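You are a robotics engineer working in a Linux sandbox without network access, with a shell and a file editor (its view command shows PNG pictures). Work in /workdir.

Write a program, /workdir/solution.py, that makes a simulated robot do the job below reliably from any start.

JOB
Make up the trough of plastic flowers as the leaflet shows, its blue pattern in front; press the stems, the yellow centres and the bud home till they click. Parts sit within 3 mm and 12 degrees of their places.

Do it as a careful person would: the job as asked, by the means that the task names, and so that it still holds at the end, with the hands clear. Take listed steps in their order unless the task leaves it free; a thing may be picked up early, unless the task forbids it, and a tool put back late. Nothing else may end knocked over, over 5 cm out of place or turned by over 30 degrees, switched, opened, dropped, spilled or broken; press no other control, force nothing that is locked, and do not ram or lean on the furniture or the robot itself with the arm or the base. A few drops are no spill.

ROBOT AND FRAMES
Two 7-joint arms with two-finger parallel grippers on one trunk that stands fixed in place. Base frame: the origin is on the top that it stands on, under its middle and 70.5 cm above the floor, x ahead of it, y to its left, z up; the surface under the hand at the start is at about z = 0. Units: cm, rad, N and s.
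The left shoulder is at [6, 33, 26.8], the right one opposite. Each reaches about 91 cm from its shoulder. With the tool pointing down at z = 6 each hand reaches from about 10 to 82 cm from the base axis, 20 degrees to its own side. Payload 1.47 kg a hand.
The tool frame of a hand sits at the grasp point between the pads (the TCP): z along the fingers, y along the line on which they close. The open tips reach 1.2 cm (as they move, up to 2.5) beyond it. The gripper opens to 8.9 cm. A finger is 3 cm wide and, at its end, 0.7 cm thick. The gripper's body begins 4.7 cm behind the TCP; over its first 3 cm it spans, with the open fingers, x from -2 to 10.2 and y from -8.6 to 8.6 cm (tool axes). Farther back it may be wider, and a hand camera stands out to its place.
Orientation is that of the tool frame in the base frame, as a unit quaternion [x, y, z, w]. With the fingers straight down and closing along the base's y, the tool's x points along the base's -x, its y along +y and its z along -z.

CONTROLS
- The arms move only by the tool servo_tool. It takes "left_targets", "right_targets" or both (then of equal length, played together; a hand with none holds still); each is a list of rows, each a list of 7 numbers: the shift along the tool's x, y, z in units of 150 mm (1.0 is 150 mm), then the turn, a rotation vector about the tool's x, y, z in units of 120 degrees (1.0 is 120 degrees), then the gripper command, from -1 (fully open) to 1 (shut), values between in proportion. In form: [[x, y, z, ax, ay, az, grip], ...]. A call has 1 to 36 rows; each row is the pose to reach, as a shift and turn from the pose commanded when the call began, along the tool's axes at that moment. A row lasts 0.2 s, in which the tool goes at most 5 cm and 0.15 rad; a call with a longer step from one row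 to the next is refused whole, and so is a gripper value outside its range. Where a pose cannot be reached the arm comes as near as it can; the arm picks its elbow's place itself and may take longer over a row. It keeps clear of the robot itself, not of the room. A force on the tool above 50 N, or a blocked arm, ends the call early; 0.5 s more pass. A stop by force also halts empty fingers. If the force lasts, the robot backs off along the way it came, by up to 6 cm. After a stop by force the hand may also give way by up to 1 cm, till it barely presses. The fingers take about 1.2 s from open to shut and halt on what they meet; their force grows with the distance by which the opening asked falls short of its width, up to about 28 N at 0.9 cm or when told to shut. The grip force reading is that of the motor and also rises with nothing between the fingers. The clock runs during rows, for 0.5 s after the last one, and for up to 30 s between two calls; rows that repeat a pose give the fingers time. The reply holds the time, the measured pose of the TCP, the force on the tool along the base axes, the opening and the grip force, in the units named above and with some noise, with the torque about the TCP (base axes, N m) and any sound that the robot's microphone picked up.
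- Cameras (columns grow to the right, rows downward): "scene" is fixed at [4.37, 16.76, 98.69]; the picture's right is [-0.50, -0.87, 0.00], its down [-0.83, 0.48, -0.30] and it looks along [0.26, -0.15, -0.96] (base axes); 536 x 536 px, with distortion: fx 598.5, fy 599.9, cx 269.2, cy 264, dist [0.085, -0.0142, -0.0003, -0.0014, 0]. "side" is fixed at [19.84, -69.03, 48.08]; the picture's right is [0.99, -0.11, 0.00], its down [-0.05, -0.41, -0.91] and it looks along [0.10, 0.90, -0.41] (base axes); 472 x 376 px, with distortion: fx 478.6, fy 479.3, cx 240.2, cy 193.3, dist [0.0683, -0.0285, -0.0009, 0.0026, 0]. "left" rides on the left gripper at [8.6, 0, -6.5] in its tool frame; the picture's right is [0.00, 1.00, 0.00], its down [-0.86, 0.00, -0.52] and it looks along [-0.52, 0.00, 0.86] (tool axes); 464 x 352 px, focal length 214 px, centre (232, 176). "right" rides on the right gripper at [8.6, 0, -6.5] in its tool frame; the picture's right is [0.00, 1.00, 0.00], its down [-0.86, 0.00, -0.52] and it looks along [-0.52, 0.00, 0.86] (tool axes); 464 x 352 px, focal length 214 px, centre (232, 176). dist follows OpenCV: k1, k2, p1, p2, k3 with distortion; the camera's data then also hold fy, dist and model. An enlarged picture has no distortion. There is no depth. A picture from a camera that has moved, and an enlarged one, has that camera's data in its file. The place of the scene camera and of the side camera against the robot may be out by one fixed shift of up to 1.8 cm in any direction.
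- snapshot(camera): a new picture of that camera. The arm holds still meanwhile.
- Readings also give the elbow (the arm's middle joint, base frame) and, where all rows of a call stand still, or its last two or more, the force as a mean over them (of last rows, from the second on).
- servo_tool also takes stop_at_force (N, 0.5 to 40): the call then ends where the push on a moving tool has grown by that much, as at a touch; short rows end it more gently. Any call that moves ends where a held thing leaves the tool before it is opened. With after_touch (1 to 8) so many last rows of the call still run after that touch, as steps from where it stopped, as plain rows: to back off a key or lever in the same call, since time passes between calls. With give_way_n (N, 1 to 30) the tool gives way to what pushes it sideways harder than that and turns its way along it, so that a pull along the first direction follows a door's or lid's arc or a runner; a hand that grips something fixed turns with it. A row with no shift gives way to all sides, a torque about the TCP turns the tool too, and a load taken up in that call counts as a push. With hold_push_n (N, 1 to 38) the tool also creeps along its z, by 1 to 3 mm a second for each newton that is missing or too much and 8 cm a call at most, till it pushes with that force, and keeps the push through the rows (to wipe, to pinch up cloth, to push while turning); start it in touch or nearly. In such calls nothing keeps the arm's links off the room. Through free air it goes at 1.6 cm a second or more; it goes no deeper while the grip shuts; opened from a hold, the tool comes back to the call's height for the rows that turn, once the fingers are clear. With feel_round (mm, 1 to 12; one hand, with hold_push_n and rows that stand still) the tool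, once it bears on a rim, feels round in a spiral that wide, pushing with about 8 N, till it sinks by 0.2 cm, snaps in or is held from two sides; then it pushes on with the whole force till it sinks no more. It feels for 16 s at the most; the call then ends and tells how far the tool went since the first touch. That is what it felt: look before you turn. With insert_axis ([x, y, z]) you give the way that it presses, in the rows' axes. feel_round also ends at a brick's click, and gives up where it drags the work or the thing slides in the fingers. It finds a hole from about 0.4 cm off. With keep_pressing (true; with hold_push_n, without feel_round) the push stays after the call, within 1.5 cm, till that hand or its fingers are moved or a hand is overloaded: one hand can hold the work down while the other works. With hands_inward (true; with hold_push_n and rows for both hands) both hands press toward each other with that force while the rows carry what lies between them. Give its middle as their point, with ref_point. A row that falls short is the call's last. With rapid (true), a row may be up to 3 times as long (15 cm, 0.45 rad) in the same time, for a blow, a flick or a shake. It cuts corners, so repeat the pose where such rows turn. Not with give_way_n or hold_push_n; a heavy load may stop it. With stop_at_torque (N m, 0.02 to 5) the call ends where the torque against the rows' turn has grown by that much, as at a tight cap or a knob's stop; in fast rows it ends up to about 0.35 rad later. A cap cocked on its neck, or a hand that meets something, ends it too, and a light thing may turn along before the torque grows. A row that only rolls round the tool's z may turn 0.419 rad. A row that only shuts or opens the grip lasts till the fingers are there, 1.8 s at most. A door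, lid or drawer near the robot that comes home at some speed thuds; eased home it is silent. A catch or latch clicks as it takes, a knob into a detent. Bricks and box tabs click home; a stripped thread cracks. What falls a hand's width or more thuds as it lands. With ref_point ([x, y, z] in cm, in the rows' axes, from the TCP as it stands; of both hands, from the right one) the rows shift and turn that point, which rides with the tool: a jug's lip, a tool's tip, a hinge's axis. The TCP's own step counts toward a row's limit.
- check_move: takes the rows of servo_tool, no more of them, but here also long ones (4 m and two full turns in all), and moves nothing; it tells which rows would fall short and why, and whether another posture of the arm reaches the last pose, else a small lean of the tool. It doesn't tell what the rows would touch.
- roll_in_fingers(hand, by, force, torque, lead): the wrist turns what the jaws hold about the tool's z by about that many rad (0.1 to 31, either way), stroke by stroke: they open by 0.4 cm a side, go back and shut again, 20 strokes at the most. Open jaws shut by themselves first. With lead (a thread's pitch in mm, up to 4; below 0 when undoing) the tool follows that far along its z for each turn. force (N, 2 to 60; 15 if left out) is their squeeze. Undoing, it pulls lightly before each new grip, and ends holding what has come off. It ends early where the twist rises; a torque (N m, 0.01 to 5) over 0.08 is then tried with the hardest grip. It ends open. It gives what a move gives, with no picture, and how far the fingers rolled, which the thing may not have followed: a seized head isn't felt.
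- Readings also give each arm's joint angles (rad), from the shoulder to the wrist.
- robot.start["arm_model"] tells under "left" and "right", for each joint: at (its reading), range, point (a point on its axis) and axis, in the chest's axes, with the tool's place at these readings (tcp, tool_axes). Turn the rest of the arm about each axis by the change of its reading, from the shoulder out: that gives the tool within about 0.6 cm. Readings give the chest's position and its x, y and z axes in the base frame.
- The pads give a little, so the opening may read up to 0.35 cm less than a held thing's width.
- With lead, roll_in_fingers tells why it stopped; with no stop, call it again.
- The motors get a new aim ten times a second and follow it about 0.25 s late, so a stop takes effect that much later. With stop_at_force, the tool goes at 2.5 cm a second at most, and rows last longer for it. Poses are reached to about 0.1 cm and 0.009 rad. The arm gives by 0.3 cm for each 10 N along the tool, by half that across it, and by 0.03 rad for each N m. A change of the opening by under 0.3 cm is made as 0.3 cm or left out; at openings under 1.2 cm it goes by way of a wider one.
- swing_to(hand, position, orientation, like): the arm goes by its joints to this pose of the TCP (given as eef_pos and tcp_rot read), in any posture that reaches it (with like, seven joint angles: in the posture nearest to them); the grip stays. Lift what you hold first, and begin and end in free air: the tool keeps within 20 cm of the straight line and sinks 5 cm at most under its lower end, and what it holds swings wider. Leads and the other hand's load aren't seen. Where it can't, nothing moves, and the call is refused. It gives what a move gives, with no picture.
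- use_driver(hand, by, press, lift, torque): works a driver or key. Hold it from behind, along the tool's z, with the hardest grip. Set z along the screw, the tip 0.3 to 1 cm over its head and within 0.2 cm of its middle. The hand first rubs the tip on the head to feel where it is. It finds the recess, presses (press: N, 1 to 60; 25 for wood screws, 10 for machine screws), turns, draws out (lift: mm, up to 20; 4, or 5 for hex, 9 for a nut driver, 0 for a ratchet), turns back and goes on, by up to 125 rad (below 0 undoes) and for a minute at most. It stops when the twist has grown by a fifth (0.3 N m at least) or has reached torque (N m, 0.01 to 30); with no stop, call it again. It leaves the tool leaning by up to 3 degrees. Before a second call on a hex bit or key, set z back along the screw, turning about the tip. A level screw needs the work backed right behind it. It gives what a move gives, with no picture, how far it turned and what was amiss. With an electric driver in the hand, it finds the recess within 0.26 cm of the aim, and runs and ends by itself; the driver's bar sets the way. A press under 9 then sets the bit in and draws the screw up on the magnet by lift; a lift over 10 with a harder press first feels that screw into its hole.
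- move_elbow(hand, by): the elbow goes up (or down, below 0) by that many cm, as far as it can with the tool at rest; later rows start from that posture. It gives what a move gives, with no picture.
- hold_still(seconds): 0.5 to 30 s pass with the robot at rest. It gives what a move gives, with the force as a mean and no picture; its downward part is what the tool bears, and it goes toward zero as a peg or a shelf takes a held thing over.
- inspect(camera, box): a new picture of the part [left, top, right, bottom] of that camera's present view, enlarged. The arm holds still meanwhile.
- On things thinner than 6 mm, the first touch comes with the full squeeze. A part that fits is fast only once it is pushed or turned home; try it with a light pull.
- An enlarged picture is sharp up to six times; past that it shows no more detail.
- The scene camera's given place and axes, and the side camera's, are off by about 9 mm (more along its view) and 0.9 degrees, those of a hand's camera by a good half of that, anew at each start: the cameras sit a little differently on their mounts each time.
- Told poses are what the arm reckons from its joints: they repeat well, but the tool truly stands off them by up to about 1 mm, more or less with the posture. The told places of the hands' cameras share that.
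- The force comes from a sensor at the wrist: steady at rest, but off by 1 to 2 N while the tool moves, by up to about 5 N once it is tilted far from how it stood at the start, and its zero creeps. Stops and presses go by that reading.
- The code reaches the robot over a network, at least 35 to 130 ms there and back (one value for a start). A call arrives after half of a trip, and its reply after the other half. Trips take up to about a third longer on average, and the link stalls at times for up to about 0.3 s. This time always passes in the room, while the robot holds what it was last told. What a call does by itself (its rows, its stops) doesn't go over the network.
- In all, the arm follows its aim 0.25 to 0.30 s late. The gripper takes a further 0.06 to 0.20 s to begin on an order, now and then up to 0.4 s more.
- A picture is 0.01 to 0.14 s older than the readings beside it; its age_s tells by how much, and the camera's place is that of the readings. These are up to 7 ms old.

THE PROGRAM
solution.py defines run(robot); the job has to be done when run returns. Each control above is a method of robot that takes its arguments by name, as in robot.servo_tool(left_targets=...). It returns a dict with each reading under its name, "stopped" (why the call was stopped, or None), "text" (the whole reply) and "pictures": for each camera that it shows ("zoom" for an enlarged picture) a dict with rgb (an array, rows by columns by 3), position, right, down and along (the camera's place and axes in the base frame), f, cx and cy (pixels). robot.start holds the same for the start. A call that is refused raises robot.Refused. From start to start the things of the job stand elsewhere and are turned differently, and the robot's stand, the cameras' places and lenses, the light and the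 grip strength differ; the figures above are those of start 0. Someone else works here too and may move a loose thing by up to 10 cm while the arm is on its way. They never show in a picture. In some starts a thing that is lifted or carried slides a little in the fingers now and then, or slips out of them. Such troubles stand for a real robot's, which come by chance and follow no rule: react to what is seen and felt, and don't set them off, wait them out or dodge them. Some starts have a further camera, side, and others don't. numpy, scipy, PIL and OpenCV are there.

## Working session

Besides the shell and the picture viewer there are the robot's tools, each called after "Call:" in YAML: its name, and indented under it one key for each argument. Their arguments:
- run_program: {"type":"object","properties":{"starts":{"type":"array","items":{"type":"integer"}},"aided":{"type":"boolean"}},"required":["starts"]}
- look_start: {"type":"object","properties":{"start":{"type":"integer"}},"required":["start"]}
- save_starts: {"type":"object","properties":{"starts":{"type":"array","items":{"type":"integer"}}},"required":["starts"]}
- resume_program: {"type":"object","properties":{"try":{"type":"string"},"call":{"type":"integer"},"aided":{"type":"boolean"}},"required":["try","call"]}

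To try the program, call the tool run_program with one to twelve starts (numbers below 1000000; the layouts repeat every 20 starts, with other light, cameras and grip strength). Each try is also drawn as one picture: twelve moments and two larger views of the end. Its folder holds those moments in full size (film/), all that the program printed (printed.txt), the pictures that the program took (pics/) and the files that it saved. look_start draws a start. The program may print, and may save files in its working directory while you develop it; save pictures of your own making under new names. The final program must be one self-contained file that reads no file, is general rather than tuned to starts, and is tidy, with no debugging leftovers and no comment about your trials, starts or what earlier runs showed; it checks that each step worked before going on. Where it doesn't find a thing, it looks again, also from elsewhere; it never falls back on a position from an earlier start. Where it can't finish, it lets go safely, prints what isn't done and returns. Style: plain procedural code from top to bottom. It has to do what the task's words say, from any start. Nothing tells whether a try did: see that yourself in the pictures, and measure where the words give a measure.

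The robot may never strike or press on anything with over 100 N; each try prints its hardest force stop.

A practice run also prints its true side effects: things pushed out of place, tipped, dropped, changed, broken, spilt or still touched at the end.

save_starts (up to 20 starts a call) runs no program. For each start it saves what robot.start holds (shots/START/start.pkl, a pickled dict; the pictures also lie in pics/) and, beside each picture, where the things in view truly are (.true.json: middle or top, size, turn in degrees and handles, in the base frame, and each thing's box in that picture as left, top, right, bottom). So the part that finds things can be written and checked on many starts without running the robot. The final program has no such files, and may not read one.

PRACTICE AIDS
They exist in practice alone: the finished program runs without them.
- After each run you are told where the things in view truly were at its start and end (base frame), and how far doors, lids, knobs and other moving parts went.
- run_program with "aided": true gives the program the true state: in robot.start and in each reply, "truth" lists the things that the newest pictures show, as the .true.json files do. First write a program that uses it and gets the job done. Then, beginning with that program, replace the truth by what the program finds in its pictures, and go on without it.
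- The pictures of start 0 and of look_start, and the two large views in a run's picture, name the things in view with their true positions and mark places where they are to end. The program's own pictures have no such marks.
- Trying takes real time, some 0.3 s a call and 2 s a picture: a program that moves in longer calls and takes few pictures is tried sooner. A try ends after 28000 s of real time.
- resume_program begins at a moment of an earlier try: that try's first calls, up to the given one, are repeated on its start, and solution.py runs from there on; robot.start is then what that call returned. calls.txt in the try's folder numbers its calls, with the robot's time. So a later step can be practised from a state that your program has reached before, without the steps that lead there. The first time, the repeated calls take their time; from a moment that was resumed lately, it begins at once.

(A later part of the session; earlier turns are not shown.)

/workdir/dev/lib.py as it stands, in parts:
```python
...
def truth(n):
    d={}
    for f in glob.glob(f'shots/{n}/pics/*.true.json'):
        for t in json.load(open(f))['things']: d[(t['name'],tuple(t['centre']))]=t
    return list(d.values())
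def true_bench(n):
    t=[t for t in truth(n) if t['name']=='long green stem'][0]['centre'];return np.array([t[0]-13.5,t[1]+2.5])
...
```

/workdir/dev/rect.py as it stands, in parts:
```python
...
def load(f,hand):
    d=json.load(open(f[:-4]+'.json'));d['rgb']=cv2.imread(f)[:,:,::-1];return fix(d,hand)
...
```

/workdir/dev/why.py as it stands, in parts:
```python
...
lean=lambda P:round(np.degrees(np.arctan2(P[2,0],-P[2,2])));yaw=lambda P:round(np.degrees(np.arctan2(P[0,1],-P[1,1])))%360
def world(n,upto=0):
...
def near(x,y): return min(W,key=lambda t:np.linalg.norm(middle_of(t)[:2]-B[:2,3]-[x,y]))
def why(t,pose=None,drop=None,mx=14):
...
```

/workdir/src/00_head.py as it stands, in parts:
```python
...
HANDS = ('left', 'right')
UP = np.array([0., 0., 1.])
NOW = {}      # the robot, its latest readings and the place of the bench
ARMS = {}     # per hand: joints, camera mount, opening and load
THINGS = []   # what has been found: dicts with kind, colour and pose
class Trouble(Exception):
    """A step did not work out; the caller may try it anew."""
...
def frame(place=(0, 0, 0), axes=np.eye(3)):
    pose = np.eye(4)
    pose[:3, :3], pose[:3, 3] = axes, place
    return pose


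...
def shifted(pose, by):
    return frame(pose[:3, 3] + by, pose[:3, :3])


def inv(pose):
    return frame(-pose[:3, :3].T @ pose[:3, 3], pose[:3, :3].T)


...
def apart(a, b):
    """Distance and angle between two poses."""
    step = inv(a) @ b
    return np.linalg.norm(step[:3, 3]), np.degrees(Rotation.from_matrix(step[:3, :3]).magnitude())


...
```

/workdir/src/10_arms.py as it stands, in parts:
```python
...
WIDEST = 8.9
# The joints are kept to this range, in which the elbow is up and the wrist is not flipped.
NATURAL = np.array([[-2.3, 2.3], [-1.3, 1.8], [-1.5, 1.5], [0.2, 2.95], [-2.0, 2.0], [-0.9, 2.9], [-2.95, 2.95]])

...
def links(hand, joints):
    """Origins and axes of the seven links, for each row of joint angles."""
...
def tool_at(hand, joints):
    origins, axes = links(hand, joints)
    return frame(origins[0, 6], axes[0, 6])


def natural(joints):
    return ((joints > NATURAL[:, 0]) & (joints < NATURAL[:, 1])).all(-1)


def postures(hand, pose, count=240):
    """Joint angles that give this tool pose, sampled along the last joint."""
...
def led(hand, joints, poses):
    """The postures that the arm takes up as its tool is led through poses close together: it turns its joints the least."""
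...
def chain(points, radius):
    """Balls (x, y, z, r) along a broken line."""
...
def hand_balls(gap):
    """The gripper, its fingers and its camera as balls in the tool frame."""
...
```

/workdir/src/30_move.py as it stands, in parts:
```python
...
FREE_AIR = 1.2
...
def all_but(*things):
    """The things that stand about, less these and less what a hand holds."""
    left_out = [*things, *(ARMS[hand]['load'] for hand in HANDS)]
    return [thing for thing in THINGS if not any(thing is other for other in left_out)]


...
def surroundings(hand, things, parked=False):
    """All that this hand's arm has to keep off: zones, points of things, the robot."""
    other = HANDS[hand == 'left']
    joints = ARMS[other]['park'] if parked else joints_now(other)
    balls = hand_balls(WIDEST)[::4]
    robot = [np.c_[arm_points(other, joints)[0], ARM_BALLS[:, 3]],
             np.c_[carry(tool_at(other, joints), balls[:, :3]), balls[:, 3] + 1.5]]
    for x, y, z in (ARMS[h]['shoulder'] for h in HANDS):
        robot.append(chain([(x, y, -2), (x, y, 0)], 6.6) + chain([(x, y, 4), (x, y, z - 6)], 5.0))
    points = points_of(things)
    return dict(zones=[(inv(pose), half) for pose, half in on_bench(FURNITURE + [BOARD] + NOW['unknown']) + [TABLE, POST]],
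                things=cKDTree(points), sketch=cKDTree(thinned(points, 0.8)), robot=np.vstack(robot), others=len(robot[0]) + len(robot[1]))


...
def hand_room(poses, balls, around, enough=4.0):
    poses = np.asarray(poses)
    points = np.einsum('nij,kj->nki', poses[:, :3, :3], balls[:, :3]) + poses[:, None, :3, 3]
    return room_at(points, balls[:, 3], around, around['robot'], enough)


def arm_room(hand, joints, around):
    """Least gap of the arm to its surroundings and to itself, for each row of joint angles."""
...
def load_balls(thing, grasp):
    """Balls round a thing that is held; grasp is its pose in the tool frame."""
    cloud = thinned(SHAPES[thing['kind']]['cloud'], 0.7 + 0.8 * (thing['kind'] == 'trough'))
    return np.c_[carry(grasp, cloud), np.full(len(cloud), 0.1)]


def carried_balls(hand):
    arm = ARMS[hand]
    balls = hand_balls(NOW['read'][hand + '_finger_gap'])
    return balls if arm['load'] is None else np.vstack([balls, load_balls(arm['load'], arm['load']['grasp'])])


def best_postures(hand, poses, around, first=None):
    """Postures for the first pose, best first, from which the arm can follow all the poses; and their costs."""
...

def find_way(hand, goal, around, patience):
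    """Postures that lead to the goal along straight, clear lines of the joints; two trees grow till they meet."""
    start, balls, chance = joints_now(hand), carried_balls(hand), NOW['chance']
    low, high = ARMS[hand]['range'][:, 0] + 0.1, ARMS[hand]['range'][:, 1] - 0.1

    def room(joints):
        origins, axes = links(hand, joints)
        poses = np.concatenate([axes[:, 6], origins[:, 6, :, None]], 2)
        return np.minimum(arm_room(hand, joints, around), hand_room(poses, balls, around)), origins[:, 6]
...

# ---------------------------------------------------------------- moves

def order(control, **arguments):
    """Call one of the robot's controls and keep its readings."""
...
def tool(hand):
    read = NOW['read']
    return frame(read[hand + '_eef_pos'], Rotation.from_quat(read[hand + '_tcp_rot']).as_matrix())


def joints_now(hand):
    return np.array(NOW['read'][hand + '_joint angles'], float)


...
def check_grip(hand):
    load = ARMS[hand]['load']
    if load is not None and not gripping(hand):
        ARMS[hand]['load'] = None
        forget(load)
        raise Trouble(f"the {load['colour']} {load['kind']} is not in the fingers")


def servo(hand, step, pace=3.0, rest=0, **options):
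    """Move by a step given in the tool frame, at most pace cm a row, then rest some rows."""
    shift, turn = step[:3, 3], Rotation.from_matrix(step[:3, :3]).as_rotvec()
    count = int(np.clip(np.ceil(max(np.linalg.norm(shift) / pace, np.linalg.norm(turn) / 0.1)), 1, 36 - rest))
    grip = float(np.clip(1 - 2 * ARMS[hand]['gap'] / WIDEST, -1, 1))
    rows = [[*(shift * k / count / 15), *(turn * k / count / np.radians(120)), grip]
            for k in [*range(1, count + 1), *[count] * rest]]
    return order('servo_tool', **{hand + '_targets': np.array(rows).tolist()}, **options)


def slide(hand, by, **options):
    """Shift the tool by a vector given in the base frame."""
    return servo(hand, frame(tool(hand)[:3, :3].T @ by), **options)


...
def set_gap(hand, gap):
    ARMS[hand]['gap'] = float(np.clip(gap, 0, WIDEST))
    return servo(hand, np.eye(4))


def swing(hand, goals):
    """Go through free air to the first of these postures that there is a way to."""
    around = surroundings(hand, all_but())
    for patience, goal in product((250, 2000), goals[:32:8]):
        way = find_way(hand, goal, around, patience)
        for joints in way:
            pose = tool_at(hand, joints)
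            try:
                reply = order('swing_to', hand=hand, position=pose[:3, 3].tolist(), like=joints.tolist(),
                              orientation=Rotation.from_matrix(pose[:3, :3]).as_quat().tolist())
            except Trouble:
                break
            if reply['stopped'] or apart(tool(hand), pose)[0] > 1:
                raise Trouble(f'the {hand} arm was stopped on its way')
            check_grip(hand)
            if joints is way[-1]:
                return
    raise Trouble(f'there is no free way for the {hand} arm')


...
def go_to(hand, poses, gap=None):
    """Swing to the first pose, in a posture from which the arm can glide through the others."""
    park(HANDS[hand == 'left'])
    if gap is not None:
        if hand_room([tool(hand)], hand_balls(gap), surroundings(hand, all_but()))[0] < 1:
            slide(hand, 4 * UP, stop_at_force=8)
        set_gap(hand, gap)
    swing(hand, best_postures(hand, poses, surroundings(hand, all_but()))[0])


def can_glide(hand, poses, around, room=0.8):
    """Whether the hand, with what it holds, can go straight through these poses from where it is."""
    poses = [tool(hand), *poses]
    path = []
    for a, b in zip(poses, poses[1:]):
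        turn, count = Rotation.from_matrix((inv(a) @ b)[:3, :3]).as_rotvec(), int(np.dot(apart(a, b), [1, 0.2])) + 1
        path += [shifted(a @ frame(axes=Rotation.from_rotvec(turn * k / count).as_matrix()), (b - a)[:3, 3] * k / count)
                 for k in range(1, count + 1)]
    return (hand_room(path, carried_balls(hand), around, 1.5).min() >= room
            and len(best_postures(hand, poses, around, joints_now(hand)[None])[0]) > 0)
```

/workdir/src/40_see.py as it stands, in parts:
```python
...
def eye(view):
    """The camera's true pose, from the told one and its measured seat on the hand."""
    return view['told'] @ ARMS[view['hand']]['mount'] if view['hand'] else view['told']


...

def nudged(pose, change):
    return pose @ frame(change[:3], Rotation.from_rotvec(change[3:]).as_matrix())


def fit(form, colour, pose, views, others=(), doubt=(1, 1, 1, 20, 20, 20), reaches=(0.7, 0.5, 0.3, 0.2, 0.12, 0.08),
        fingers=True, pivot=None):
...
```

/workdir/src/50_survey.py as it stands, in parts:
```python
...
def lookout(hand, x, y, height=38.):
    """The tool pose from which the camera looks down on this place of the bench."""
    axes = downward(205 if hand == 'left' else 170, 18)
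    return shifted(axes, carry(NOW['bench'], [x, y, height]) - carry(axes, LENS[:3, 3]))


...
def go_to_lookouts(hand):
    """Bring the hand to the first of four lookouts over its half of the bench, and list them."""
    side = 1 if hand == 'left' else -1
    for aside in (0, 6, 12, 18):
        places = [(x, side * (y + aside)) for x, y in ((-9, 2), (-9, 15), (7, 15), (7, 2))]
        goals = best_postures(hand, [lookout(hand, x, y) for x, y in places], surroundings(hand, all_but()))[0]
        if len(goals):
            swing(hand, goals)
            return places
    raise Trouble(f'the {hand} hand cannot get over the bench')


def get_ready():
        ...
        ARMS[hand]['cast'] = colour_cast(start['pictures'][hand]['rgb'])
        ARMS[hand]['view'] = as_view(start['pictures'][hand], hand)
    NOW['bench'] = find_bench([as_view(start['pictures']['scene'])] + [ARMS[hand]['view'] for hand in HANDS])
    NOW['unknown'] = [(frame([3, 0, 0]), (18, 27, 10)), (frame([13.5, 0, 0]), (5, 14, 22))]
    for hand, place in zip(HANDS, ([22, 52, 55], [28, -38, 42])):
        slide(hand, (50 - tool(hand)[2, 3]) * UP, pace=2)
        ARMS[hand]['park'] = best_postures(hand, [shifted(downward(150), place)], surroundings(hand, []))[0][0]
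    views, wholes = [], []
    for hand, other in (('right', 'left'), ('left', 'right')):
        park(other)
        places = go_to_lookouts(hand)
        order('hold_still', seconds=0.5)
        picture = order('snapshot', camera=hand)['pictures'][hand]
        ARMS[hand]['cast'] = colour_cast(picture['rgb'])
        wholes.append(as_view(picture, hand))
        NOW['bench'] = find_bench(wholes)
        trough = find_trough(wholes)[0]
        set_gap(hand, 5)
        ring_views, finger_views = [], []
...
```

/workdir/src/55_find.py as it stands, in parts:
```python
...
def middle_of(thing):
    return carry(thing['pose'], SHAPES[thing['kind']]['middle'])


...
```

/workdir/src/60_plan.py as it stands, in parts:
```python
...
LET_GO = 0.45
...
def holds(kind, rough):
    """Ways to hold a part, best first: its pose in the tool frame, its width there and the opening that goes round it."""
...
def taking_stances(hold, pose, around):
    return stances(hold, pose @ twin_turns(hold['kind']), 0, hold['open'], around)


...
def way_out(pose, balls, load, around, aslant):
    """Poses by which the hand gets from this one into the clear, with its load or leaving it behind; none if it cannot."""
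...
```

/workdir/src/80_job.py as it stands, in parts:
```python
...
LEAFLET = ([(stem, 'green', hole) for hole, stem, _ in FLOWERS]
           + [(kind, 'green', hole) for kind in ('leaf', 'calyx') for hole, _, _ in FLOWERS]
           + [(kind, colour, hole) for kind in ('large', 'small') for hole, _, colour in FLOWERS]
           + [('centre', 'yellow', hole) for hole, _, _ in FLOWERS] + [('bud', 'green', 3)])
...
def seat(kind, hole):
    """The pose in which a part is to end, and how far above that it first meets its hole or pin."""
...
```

```bash
cd /workdir; python - <<'E'
p='src/10_arms.py';s=open(p).read()
s=s.replace("[0.2, 2.95]","[0.5, 3.03]").replace("[-1.3, 1.8]","[-1.5, 1.8]")
open(p,'w').write(s)
p='src/30_move.py';s=open(p).read()
s=s.replace("chain([(x, y, -2), (x, y, 0)], 6.6) + chain([(x, y, 4), (x, y, z - 6)], 5.0)","chain([(x, y, 0), (x, y, 4), (x, y, 8)], 7.2) + chain([(x, y, 13), (x, y, z - 6)], 6.0)")
a=s.index("def find_way");b=s.index("# ---------------------------------------------------------------- moves")
s=s[:a]+'''def between(a, b):
    """Postures on the straight line from a to b, a small move of the tool apart."""
    return np.linspace(a, b, int(abs(b - a) @ [8, 8, 6, 6, 4, 4, 4] * 2.5) + 2)


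def find_way(hand, goal, around, patience):
    """Postures that lead to the goal along straight, clear lines of the joints; two trees grow till they meet."""
    start, balls, chance = joints_now(hand), carried_balls(hand), NOW['chance']

    def room(joints):
        origins, axes = links(hand, joints)
        poses = np.concatenate([axes[:, 6], origins[:, 6, :, None]], 2)
        return np.minimum(arm_room(hand, joints, around), hand_room(poses, balls, around))

    ends = np.minimum(room(np.array([start, goal])) - 0.25, FREE_AIR)

    def clear(a, b, margin):
        for joints in (np.linspace(a, b, 7), between(a, b)):
            need = np.minimum(*(end + margin ** 2 * abs(joints - near).max(1) for end, near in zip(ends, (start, goal))))
            if (room(joints) < np.minimum(need, margin)).any():
                return False
        return True

    if clear(start, goal, 2.0):
        return [start, goal]
    trees = [[[start]], [[goal]]]
    for turn in range(patience):
        margin, side = 2.0 if turn < 250 else 1.1, turn % 2
        root = trees[side][0][0]
        if turn < 8:
            lifted = np.vstack([postures(hand, shifted(tool_at(hand, root), (5 + 3 * turn) * UP)), root])[:-1]
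            aim = lifted[np.linalg.norm(lifted - root, axis=1).argmin()] if len(lifted) else root
        else:
            aim = root + (trees[1 - side][0][0] - root) * chance.uniform(0, 1, 7) ** 2 + chance.normal(0, chance.uniform(0.1, 0.7), 7)
            aim = np.clip(aim, NATURAL[:, 0] + 0.1, NATURAL[:, 1] - 0.1)
        branch = min(trees[side], key=lambda way: np.linalg.norm(way[-1] - aim))
        stop = branch[-1] + (aim - branch[-1]) / max(1, np.linalg.norm(aim - branch[-1]) / chance.uniform(0.3, 1.5 + 2 * (turn < 8)))
        if not clear(branch[-1], stop, margin):
            continue
        trees[side].append([*branch, stop])
        for other in sorted(trees[1 - side], key=lambda way: np.linalg.norm(way[-1] - stop))[:3]:
            if clear(stop, other[-1], margin):
                way = [*branch, stop, *other[::-1]][::1 - 2 * side]
                short = [0]
                while short[-1] < len(way) - 1:
                    short.append(next(k for k in range(len(way) - 1, short[-1], -1) if k == short[-1] + 1 or clear(way[short[-1]], way[k], margin)))
                return [way[k] for k in short]
    return []


'''+s[b:]
a=s.index("def servo(");b=s.index("def slide(")
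s=s[:a]+'''def rows_for(hand, steps):
    """The arguments that take the tool through these steps from its present pose."""
    grip = np.clip(1 - 2 * ARMS[hand]['gap'] / WIDEST, -1, 1)
    steps = np.array(steps)
    turns = Rotation.from_matrix(steps[:, :3, :3]).as_rotvec(degrees=True)
    return {hand + '_targets': np.c_[steps[:, :3, 3] / 15, turns / 120, [grip] * len(steps)].tolist()}


def servo(hand, step, pace=3.0, rest=0, **options):
    """Move by a step given in the tool frame, at most pace cm a row, then rest some rows."""
    shift, turn = step[:3, 3], Rotation.from_matrix(step[:3, :3]).as_rotvec()
    count = int(np.clip(np.ceil(max(np.linalg.norm(shift) / pace, np.linalg.norm(turn) / 0.1)), 1, 36 - rest))
    steps = [nudged(np.eye(4), np.r_[shift, turn] * k / count) for k in [*range(1, count + 1), *[count] * rest]]
    return order('servo_tool', **rows_for(hand, steps), **options)


'''+s[b:]
a=s.index("def swing(");b=s.index("def can_glide(")
s=s[:a]+'''def lead_through(hand, poses):
    """Lead the tool through poses that lie close together, in as few rows as its speed allows."""
    rows = []
    for pose, following in zip(poses, [*poses[1:], None]):
        if following is None or np.max(np.divide(apart(rows[-1] if rows else tool(hand), following), [3.5, 5.7])) > 1:
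            rows.append(pose)
    for k in range(0, len(rows), 28):
        stopped = order('servo_tool', **rows_for(hand, inv(tool(hand)) @ rows[k:k + 28]))['stopped']
        check_grip(hand)
        if stopped or apart(tool(hand), rows[k:k + 28][-1])[0] > 1:
            raise Trouble(f'the {hand} arm was stopped on its way')


def take_posture(hand, joints):
    """Swing the elbow round by a little, to a posture nearby."""
    pose = tool_at(hand, joints)
    order('swing_to', hand=hand, position=pose[:3, 3].tolist(), like=joints.tolist(),
          orientation=Rotation.from_matrix(pose[:3, :3]).as_quat().tolist())
    check_grip(hand)
    if abs(joints_now(hand) - joints).max() > 0.2:
        raise Trouble(f'the {hand} arm did not take up its posture')


def travel(hand, way, around, will_do):
    """Lead the tool along a way. The arm picks its own postures; if they will not do, it is kept near those of the way."""
    legs = [between(a, b)[1:] for a, b in zip(way, way[1:])]
    planned = np.vstack(legs)
    own = led(hand, way[0], [tool_at(hand, joints) for joints in planned])
    free = (will_do(own[-1]) and natural(own[len(own) // 4:]).all() and abs(np.diff(own, axis=0)).max(initial=0) < 0.15
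            and (arm_room(hand, own, around) > np.minimum(arm_room(hand, planned, around) - 0.3, 2)).all())
    for leg in legs:
        while len(leg):
            poses = [tool_at(hand, joints) for joints in leg]
            own = led(hand, joints_now(hand), poses)
            astray = (abs(own - leg).max(1) > 0.3) | (abs(own) > ARMS[hand]['range'][:, 1] - 0.05).any(1)
            astray |= arm_room(hand, own, around) < np.minimum(arm_room(hand, leg, around) - 0.8, 1.5)
            count = len(leg) if free or not astray.any() else astray.argmax()
            lead_through(hand, poses[:count])
            if count < len(leg):
                take_posture(hand, leg[count])
            leg = leg[count + 1:]
    if not will_do(joints_now(hand)) and abs(joints_now(hand) - way[-1]).max() < 0.45:
        take_posture(hand, way[-1])


def swing(hand, goals, will_do):
    """Go through free air to the first of these postures that there is a way to, or to another that will do as well."""
    around = surroundings(hand, all_but())
    for patience, goal in product((250, 2000), goals[:32:8]):
        way = find_way(hand, goal, around, patience)
        if way:
            return travel(hand, way, around, will_do)
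    raise Trouble(f'there is no free way for the {hand} arm')


def is_parked(hand):
    return abs(joints_now(hand) - ARMS[hand]['park']).max() < 0.45


def park(hand):
    if not is_parked(hand):
        swing(hand, [ARMS[hand]['park']], lambda joints: abs(joints - ARMS[hand]['park']).max() < 0.35)


def go_to(hand, poses, gap=None):
    """Go to the first pose, in a posture from which the arm can glide through the others; returns whether the robot agrees."""
    park(HANDS[hand == 'left'])
    around = surroundings(hand, all_but())
    if gap is not None:
        if hand_room([tool(hand)], hand_balls(gap), around)[0] < 1:
            slide(hand, 4 * UP, stop_at_force=8)
        set_gap(hand, gap)
    goals, costs = best_postures(hand, poses, around)
    swing(hand, goals, lambda joints: min([99, *best_postures(hand, poses, around, joints[None])[1]]) < costs[0] + 1.5)
    return 'short' not in order('check_move', **rows_for(hand, inv(tool(hand)) @ poses))['text']


'''+s[b:]
open(p,'w').write(s)
p='src/40_see.py';s=open(p).read()
t='''def nudged(pose, change):
    return pose @ frame(change[:3], Rotation.from_rotvec(change[3:]).as_matrix())


'''
s=s.replace(t,'');open(p,'w').write(s)
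p='src/00_head.py';s=open(p).read()
s=s.replace("def inv(pose)",t+"def inv(pose)");open(p,'w').write(s)
p='src/50_survey.py';s=open(p).read()
s=s.replace('''        goals = best_postures(hand, [lookout(hand, x, y) for x, y in places], surroundings(hand, all_but()))[0]
        if len(goals):
            swing(hand, goals)
            return places
''','''        poses = [lookout(hand, x, y) for x, y in places]
        if len(best_postures(hand, poses, surroundings(hand, all_but()))[0]) and go_to(hand, poses):
            return places
''')
s=s.replace('''    for hand, other in (('right', 'left'), ('left', 'right')):
        park(other)
        places''','''    for hand in HANDS[::-1]:
        places''').replace('''    side = 1 if hand == 'left' else -1
    for aside''','''    park(HANDS[hand == 'left'])
    side = 1 if hand == 'left' else -1
    for aside''')
open(p,'w').write(s)
E
cat dev/lib.py | head -40
export OMP_NUM_THREADS=1 OPENBLAS_NUM_THREADS=1
(python dev/dryplan.py 0 1 2 3 4 5 6 7 8 9 > /tmp/dp0.txt 2>&1 &) ; timeout 560 python dev/dryplan.py 10 11 12 13 14 15 16 17 18 19 > /tmp/dp1.txt 2>&1; cat /tmp/dp0.txt /tmp/dp1.txt
```

```text
import sys,os,pickle,json,time
os.chdir('/workdir')
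def load_src(*names):
    for n in names: exec(compile(open(f'src/{n}.py').read(),n,'exec'),globals())
import glob
load_src(*[os.path.basename(f)[:-3] for f in sorted(glob.glob('src/*.py'))])
np.set_printoptions(suppress=True,linewidth=200,precision=3)
CAL={'left':([-0.137,0.599,-0.192],[-0.289,0.195,-0.317]),'right':([-0.548,0.447,0.88],[-0.203,-0.086,-0.054])}
def setup(n=0):
    st=pickle.load(open(f'shots/{n}/start.pkl','rb'));NOW['read']=st;read_arms(st)
    for h in HANDS:
        ARMS[h]['cast']=colour_cast(st['pictures'][h]['rgb'])
        if n==0: ARMS[h]['mount']=frame(LENS[:3,:3].T@CAL[h][0],Rotation.from_rotvec(np.radians(CAL[h][1])).as_matrix())
    return st
def V(d):
    if 'rgb' not in d: d['rgb']=cv2.imdecode(d['jpg'],1)
    NOW['read']=d['read'];return as_view(d,d['hand'])
def draw(view,form,pose,colour=None,others=(),k=1.0,gam=0.8,text=''):
    im=(255*(np.clip(view['smooth'][:,:,::-1],0,255)/255)**gam).astype(np.uint8);im=cv2.resize(im,None,fx=k,fy=k,interpolation=cv2.INTER_CUBIC)
    pts=carry(pose,outline(view,form,pose,600)[0])
    if len(pts):
        fr=in_sight(view,pts,others)
        for u,f in zip(pixels(view,pts)[0],fr): cv2.circle(im,tuple(np.round(((u+.5)*k-.5)*8).astype(int).tolist()),4,(255,255,255) if f else (255,0,0),-1,cv2.LINE_AA,3)
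    cv2.putText(im,text,(3,14),0,0.5,(0,255,255),1)
    return im
def sheet(ims,cols,out='dev/v.png'):
    H=max(i.shape[0] for i in ims);W=max(i.shape[1] for i in ims)
    ims=[np.pad(i,((0,H-i.shape[0]),(0,W-i.shape[1]),(0,0))) for i in ims]
    while len(ims)%cols: ims.append(ims[0]*0)
    cv2.imwrite(out,np.vstack([np.hstack(ims[j:j+cols]) for j in range(0,len(ims),cols)]))
def ps(p): return f"{p[:3,3]} tilt {tilt(p):.1f} hd {heading(p):.1f}"
def truth(n):
    d={}
    for f in glob.glob(f'shots/{n}/pics/*.true.json'):
        for t in json.load(open(f))['things']: d[(t['name'],tuple(t['centre']))]=t
    return list(d.values())
def true_bench(n):
    t=[t for t in truth(n) if t['name']=='long green stem'][0]['centre'];return np.array([t[0]-13.5,t[1]+2.5])
def setup(n=0):
    st=pickle.load(open(f'shots/{n}/start.pkl','rb'));NOW['read']=st;read_arms(st);NOW['bench']=frame([*true_bench(n),0])
0 22s cen0:r25/-30s>-30T90,r16/0>60T30,l7/0>0^0.6(4s) cen2:r23/0s>0T90,r15/0>60T30,l7/0>0^0.6(7s) cen1:r25/0>60T30,l7/0>0^0.6(3s)
1 26s lea1:r19/22s>22T0,r12/30>30^0.5(5s) cen0:l30/-30>-30T90,r15/0>60T30,l7/0>0^0.6(5s) cen1:NONE[-16.  10.   1.]T90(1s)
2 37s lea1:l18/59>60T0,l20/-30>-30^3.0(2s) cal0:NONE[-12.  12.   1.]T0(12s)
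3 25s lea0:r17/0>0T0,l6/0>0^0.5(6s) cen1:l22/45>-15T30,l7/-15>-15^0.3(3s)
4 36s lea0:l22/-22s>-22T0,l11/-15>-15(6s) cal2:NONE[-10.   8.   1.]T0(14s) cen0:NONE[-9. 13.  2.]T90(1s) cen2:NONE[-8.  2.  2.]T90(1s)
5 17s lea0:r21/45>45T0,r11/15s>15(1s) cen0:NONE[-3. 14.  2.]T90(1s) cen2:NONE[-10.  -7.   2.]T90(2s) cen1:r32/0s>0T90,l17/45>-15T30,r6/0>0^0.6(3s)
6 18s cen0:r27/0>60T30,l7/0>0^0.6(4s) cen2:NONE[-7.  6.  2.]T90(1s) cen1:NONE[-13.   7.   1.]T90(1s)
7 21s cen2:l31/0>0T90,r18/0>60T30,l7/-15>-15^0.3(4s) cen1:r32/0>0T90,r17/0>60T30,l7/-15>-15^0.3(3s)
8 14s cen0:NONE[-7. -5.  2.]T90(1s) cen2:NONE[-13.  18.   1.]T90(0s) cen1:r26/0>60T30,l7/-15>-15^0.3(2s)
9 30s cal0:NONE[ 9. -6.  1.]T0(10s) cen1:r24/0>0T90,r14/0>60T30,l7/0>0^0.6(4s)
10 20s lea1:l25/60>45T15,r12/30>30^0.5(1s) cen0:NONE[-12.  -1.   1.]T90(1s) cen2:l30/0>0T90,r15/0>60T30,l7/-15>-15^0.3(4s)
11 20s cen2:l25/0s>0T90,r15/0>60T30,l7/0>0^0.6(5s)
12 23s cen2:l29/45>45T90,r15/0>60T30,l7/-15>-15^0.3(4s)
13 26s lea0:r19/0>0T0,r6/0>0^0.5(5s) cen0:r25/0>60T30,l7/-15>-15^0.3(3s) cen2:r25/0>60T30,l7/-15>-15^0.3(3s)
14 21s lea1:NONE[-14.  22.   1.]T76(1s) cen2:r24/0>60T30,l7/-15>-15^0.3(3s)
15 36s lea0:r16/-8s>-23T15,r12/30>30(11s) cal0:r19/30>30T0,r9/15s>15(9s) cen0:NONE[-2. 16.  2.]T90(1s) cen2:l29/15s>15T90,l21/0>0T90,l17/45>-15T30,r7/0>0^0.6(5s) cen1:NONE[-7. 11.  2.]T90(1s)
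16 20s cen2:l25/0s>0T90,r16/0>60T30,l7/-15>-15^0.3(6s) cen1:r23/45s>-15T30,l7/0>0^0.6(3s)
17 22s cen0:r23/0>60T30,l7/-15>-15^0.3(3s) cen1:l28/0s>0T90,r16/0>60T30,l7/-15>-15^0.3(4s)
18 28s lea0:l19/-22>-22T0,l8/-15>-15(3s) sma0:l26/-33>-30T15,l8/0>0^0.9(3s)
19 31s lea0:r14/8>8T0,r9/0>0(3s) sma1:l18/0>0T0,l6/0>0^0.9(10s)
```

```bash
cd /workdir; export OMP_NUM_THREADS=1 OPENBLAS_NUM_THREADS=1; cat > dev/w2.py <<'E'
exec(open('/workdir/dev/why.py').read())
def why2(t,rough=True):
    A={h:surroundings(h,all_but(t),parked=True) for h in HANDS};around=dict(A['left'],robot=A['left']['robot'][A['left']['others']:]);res={}
    for h in holds(t['kind'],rough):
        for c,P in taking_stances(h,t['pose'],around):
            k=(lean(P),yaw(P))
            if k not in res: res[k]=(c+h['cost'],h,P)
    out={}
    for k in sorted(res):
        c,h,P=res[k];s=''
        for hd in HANDS:
            n=len(postures(hd,P));b=best_postures(hd,[shifted(P,5*UP),P],A[hd])[1]
            s+=f'{hd[0]}{b[0]:.0f}' if len(b) else hd[0].upper() if n else ''
        w=way_out(P,hand_balls(round(h['width']+LET_GO,1)),load_balls(h,h['grasp']),around,True)
        out.setdefault(k[0],[]).append(f"{k[1]}:{c:.0f}{s}{'' if w else '!'}")
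    print(t['kind'],middle_of(t),'B',B[:2,3])
    for k,v in out.items(): print('  lean',k,' '.join(v[:8]))
for n,upto,x,y in eval(sys.argv[1]):
    world(n,0);t=near(x,y)
    for kind,colour,hole in LEAFLET[:upto]:
        u=[u for u in THINGS if (u['kind'],u['colour'])==(kind,colour) and 'hole' not in u and u is not t]
        if u: u[0].update(pose=seat(kind,hole)[0],hole=hole)
    why2(t)
E
python dev/w2.py "[(6,15,-7,6),(6,15,-13,7),(8,15,-7,-5),(8,15,-13,18),(10,15,-12,-1),(2,6,-12,12),(5,15,-3,14)]"; python -c "
import pickle,numpy as np;E=pickle.load(open('dev/extra.pkl','rb'));print({k:[p[:3,3].round(0).tolist() for p in v] for k,v in E.items()})"
```

```text
centre [23.389 23.885  1.605] B [30.5 18. ]
  lean -45 243:9LR
  lean -30 243:8LR
  lean 0 63:9R 243:9R
  lean 30 63:8LR
  lean 45 63:8LR
  lean 60 63:8LR
centre [17.466 25.434  0.805] B [30.5 18. ]
  lean -30 44:8
  lean 30 224:8
  lean 45 224:8L
  lean 60 224:8L
centre [23.9    7.7    1.605] B [30.5 13. ]
centre [17.445 30.576  0.805] B [30.5 13. ]
  lean -30 295:8R
centre [18.    11.9    0.805] B [30.5 13. ]
  lean -30 92:9R
  lean 30 272:9R
  lean 45 92:9L 272:9R
calyx [18.2  29.9   0.58] B [30.5 18. ]
  lean 30 183:9l9r7
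centre [22.7   21.9    1.605] B [25.5  8. ]
  lean -30 35:8LR
  lean 0 35:9R 215:9R
  lean 30 215:8LR
  lean 45 215:8LTraceback (most recent call last):
  File "<string>", line 2, in <module>
    import pickle,numpy as np;E=pickle.load(open('dev/extra.pkl','rb'));print({k:[p[:3,3].round(0).tolist() for p in v] for k,v in E.items()})
                                            ~~~~^^^^^^^^^^^^^^^^^^^^^^
FileNotFoundError: [Errno 2] No such file or directory: 'dev/extra.pkl'
```

```bash
cd /workdir; export OMP_NUM_THREADS=1 OPENBLAS_NUM_THREADS=1; cat > dev/w3.py <<'E'
exec(open('/workdir/dev/lib.py').read())
for n in range(20):
    B=true_bench(n);print(n,B,[(np.array(t['centre'])-[*B,0]).round(1).tolist() for t in truth(n) if 'centre' in t['name']])
for f in sorted(glob.glob('runs/*/log.pkl')):
    try:
        L=pickle.load(open(f,'rb'));E=L[-1]
        if E.get('first'): print(f,[(middle_of(t)-E['bench'][:3,3]).round(1).tolist() for t in E['first'] if t['kind']=='centre'])
    except Exception as e: pass
E
python dev/w3.py
```

```text
0 [30.5  8. ] [[-14.2, 19.9, 0.8]]
1 [30.5 18. ] [[-13.7, 18.7, 0.8]]
2 [30.5 18. ] [[-7.2, -7.3, 1.6]]
3 [30.5 13. ] [[-3.9, 19.3, 1.6]]
4 [25.5 23. ] [[-8.7, 12.8, 1.6]]
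5 [25.5  8. ] [[-2.8, 13.9, 1.6]]
6 [30.5 18. ] [[-4.0, 20.1, 1.6]]
7 [30.5 13. ] [[-2.6, 18.9, 1.6]]
8 [30.5 13. ] [[-6.6, -5.3, 1.6]]
9 [30.5  8. ] [[-5.1, 16.5, 1.6]]
10 [30.5 13. ] [[-12.5, -1.1, 0.8]]
11 [30.5  8. ] [[-10.4, -14.9, 1.6]]
12 [30.5 13. ] [[-7.0, -8.4, 1.6]]
13 [30.5 13. ] [[-7.5, 7.6, 1.6]]
14 [30.5 13. ] [[-9.0, -15.0, 1.6]]
15 [25.5  8. ] [[-1.6, 16.3, 1.6]]
16 [30.5 13. ] [[-11.1, -17.3, 1.6]]
17 [30.5 13. ] [[-4.9, 13.4, 1.6]]
18 [30.5 23. ] [[-10.3, 18.1, 1.6]]
19 [30.5  8. ] [[-11.1, -15.6, 1.6]]
runs/018_start20/log.pkl [[-14.2, 19.9, 0.8], [-8.7, -2.5, 1.7], [-13.2, -0.4, 0.8]]
runs/018_start22/log.pkl [[-3.8, 12.9, 1.7], [-10.1, 17.2, 1.6], [-7.1, -7.3, 1.6]]
runs/019_start20/log.pkl [[-14.2, 19.8, 0.9], [-8.7, -2.6, 2.1], [-13.2, -0.4, 0.9]]
runs/019_start22/log.pkl [[-3.7, 12.9, 1.6], [-10.1, 17.2, 1.6], [-7.2, -7.3, 1.4]]
runs/020_start20/log.pkl [[-14.1, 20.0, 0.8], [-8.7, -2.5, 1.7], [-13.2, -0.3, 0.8]]
runs/020_start22/log.pkl [[-3.8, 12.8, 1.6], [-10.1, 17.2, 1.6], [-7.1, -7.3, 1.6]]
runs/020_start23/log.pkl [[-10.5, 20.4, 1.7], [-3.9, 19.4, 1.7], [-9.0, 9.7, 1.3]]
runs/020_start25/log.pkl [[-7.3, -7.3, 1.7], [-7.5, 15.7, 1.6], [-2.8, 13.7, 1.6]]
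runs/022_start20/log.pkl [[-14.2, 20.0, 0.8], [-8.7, -2.5, 1.5], [-13.2, -0.4, 0.8]]
runs/022_start23/log.pkl [[-10.3, 20.3, 1.6], [-3.8, 19.3, 1.8], [-9.1, 9.7, 1.7]]
runs/022_start25/log.pkl [[-7.3, -7.2, 1.3], [-7.4, 15.9, 1.6], [-2.7, 13.9, 1.5]]
runs/022_start26/log.pkl [[-11.0, 11.4, 1.6], [-4.0, 20.2, 1.4], [-4.1, -16.5, 1.8]]
runs/023_start20/log.pkl [[-14.2, 20.0, 0.8], [-8.6, -2.5, 1.4], [-13.2, -0.3, 0.8]]
runs/023_start23/log.pkl [[-10.6, 20.4, 1.7], [-4.0, 19.5, 1.8], [-9.0, 9.7, 1.4]]
runs/023_start25/log.pkl [[-7.4, -7.3, 1.8], [-7.4, 15.6, 1.6], [-2.8, 13.6, 1.5]]
runs/023_start26/log.pkl [[-11.0, 11.5, 1.7], [-3.9, 20.2, 1.7], [-4.1, -16.5, 1.6]]
```

Call:
look_start:
  start: 15

```text
time: 0.0
left_eef_pos: [34.2, 19.14, 37.34]
left_tcp_rot: [0.0, 1.0, 0.0, -0.001]
left_contact_force: [0.0, 0.0, 0.0]
left_torque: [0.0, 0.0, 0.0]
left_finger_gap: 8.88
left_grasp_force: 0.0
left_joint angles: [1.189, -0.641, -0.483, 2.108, -0.281, 1.616, -2.363]
left_elbow: [3.09, 46.71, 53.11]
right_eef_pos: [37.74, -10.55, 37.13]
right_tcp_rot: [0.0, 1.0, 0.0, 0.0]
right_contact_force: [0.0, 0.0, 0.0]
right_torque: [0.0, 0.0, 0.0]
right_finger_gap: 8.88
right_grasp_force: 0.1
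right_joint angles: [0.922, -0.304, -0.251, 1.93, -0.075, 1.506, -2.454]
right_elbow: [4.69, -36.9, 56.29]
chest position: [-0.01, -0.0, 26.79]
chest axes: [[1.0, 0.0, 0.0], [0.0, 1.0, 0.0], [0.0, 0.0, 1.0]]
pictures: runs/027_start15/pics/000_scene.png, runs/027_start15/pics/000_right.png, runs/027_start15/pics/000_left.png, runs/027_start15/pics/000_side.png
```

View /workdir/runs/027_start15/pics/000_scene.png

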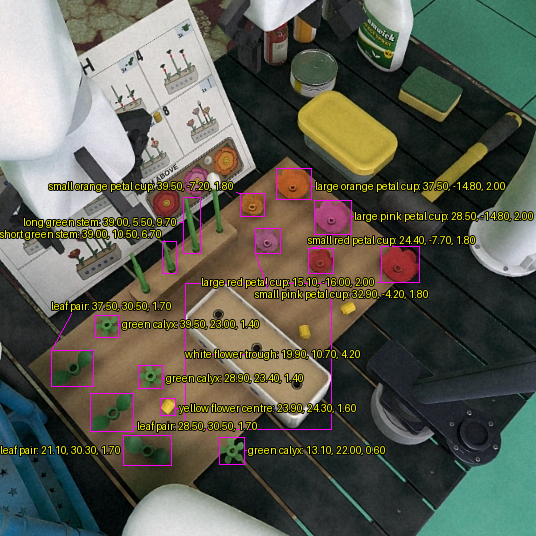

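View /workdir/runs/027_start15/pics/000_side.png

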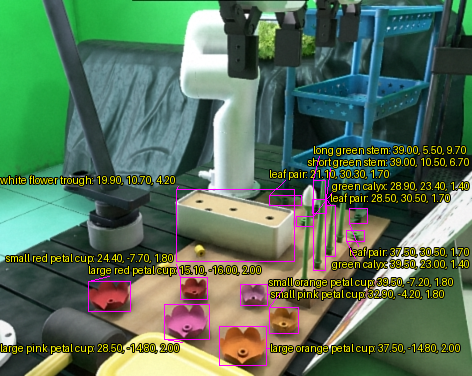

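```bash
cd /workdir; ls runs/023_start20 | grep -v '^n_' ; grep -rl "side effects" runs/*/ --include=*.txt --include=*.json | head; grep -h "trough" runs/023_start2*/notes.txt | head -20; tail -5 runs/023_start20/calls.txt
```

```text
calls.txt
film
film.png
log.pkl
notes.txt
pics
printed.txt
solution.py
104 holes-trough s1.06 [30.46  8.01  4.14] d [ 0.02  0.04 -0.06] r [0. 0. 0.] 
165 holes-trough s1.70 [30.38  7.99  4.21] d [-0.08 -0.02  0.07] r [0. 0. 0.] 
111 holes-trough s1.10 [30.5  12.98  4.12] d [-0.11  0.01 -0.08] r [ 0.  0. -0.] 
174 holes-trough s0.64 [30.34 13.18  4.1 ] d [-0.16  0.19 -0.02] r [0. 0. 1.] 
246 holes-trough s1.85 [30.37 13.24  4.14] d [0.03 0.06 0.04] r [ 0.  0. -0.] 
110 holes-trough s0.80 [25.48  8.01  4.15] d [-0.08 -0.04 -0.05] r [ 0.  0. -0.] 
174 holes-trough s0.49 [25.43  8.25  4.11] d [-0.04  0.24 -0.04] r [0. 0. 0.] 
241 holes-trough s0.66 [25.25  8.4   4.11] d [-0.18  0.15 -0.01] r [ 0.  0. -0.] 
100 holes-trough s1.51 [30.53 17.98  4.15] d [ 0.04 -0.   -0.05] r [0. 0. 0.] 
175 holes-trough s0.83 [30.49 17.96  4.23] d [-0.04 -0.02  0.08] r [0. 0. 0.] 
238 holes-trough s0.87 [30.38 18.07  4.15] d [-0.12  0.1  -0.09] r [ 0.  0. -0.] 
178 237.5 s swing_to
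179 238.9 s swing_to
180 254.5 s swing_to
181 256.8 s swing_to
182 258.4 s swing_to
```

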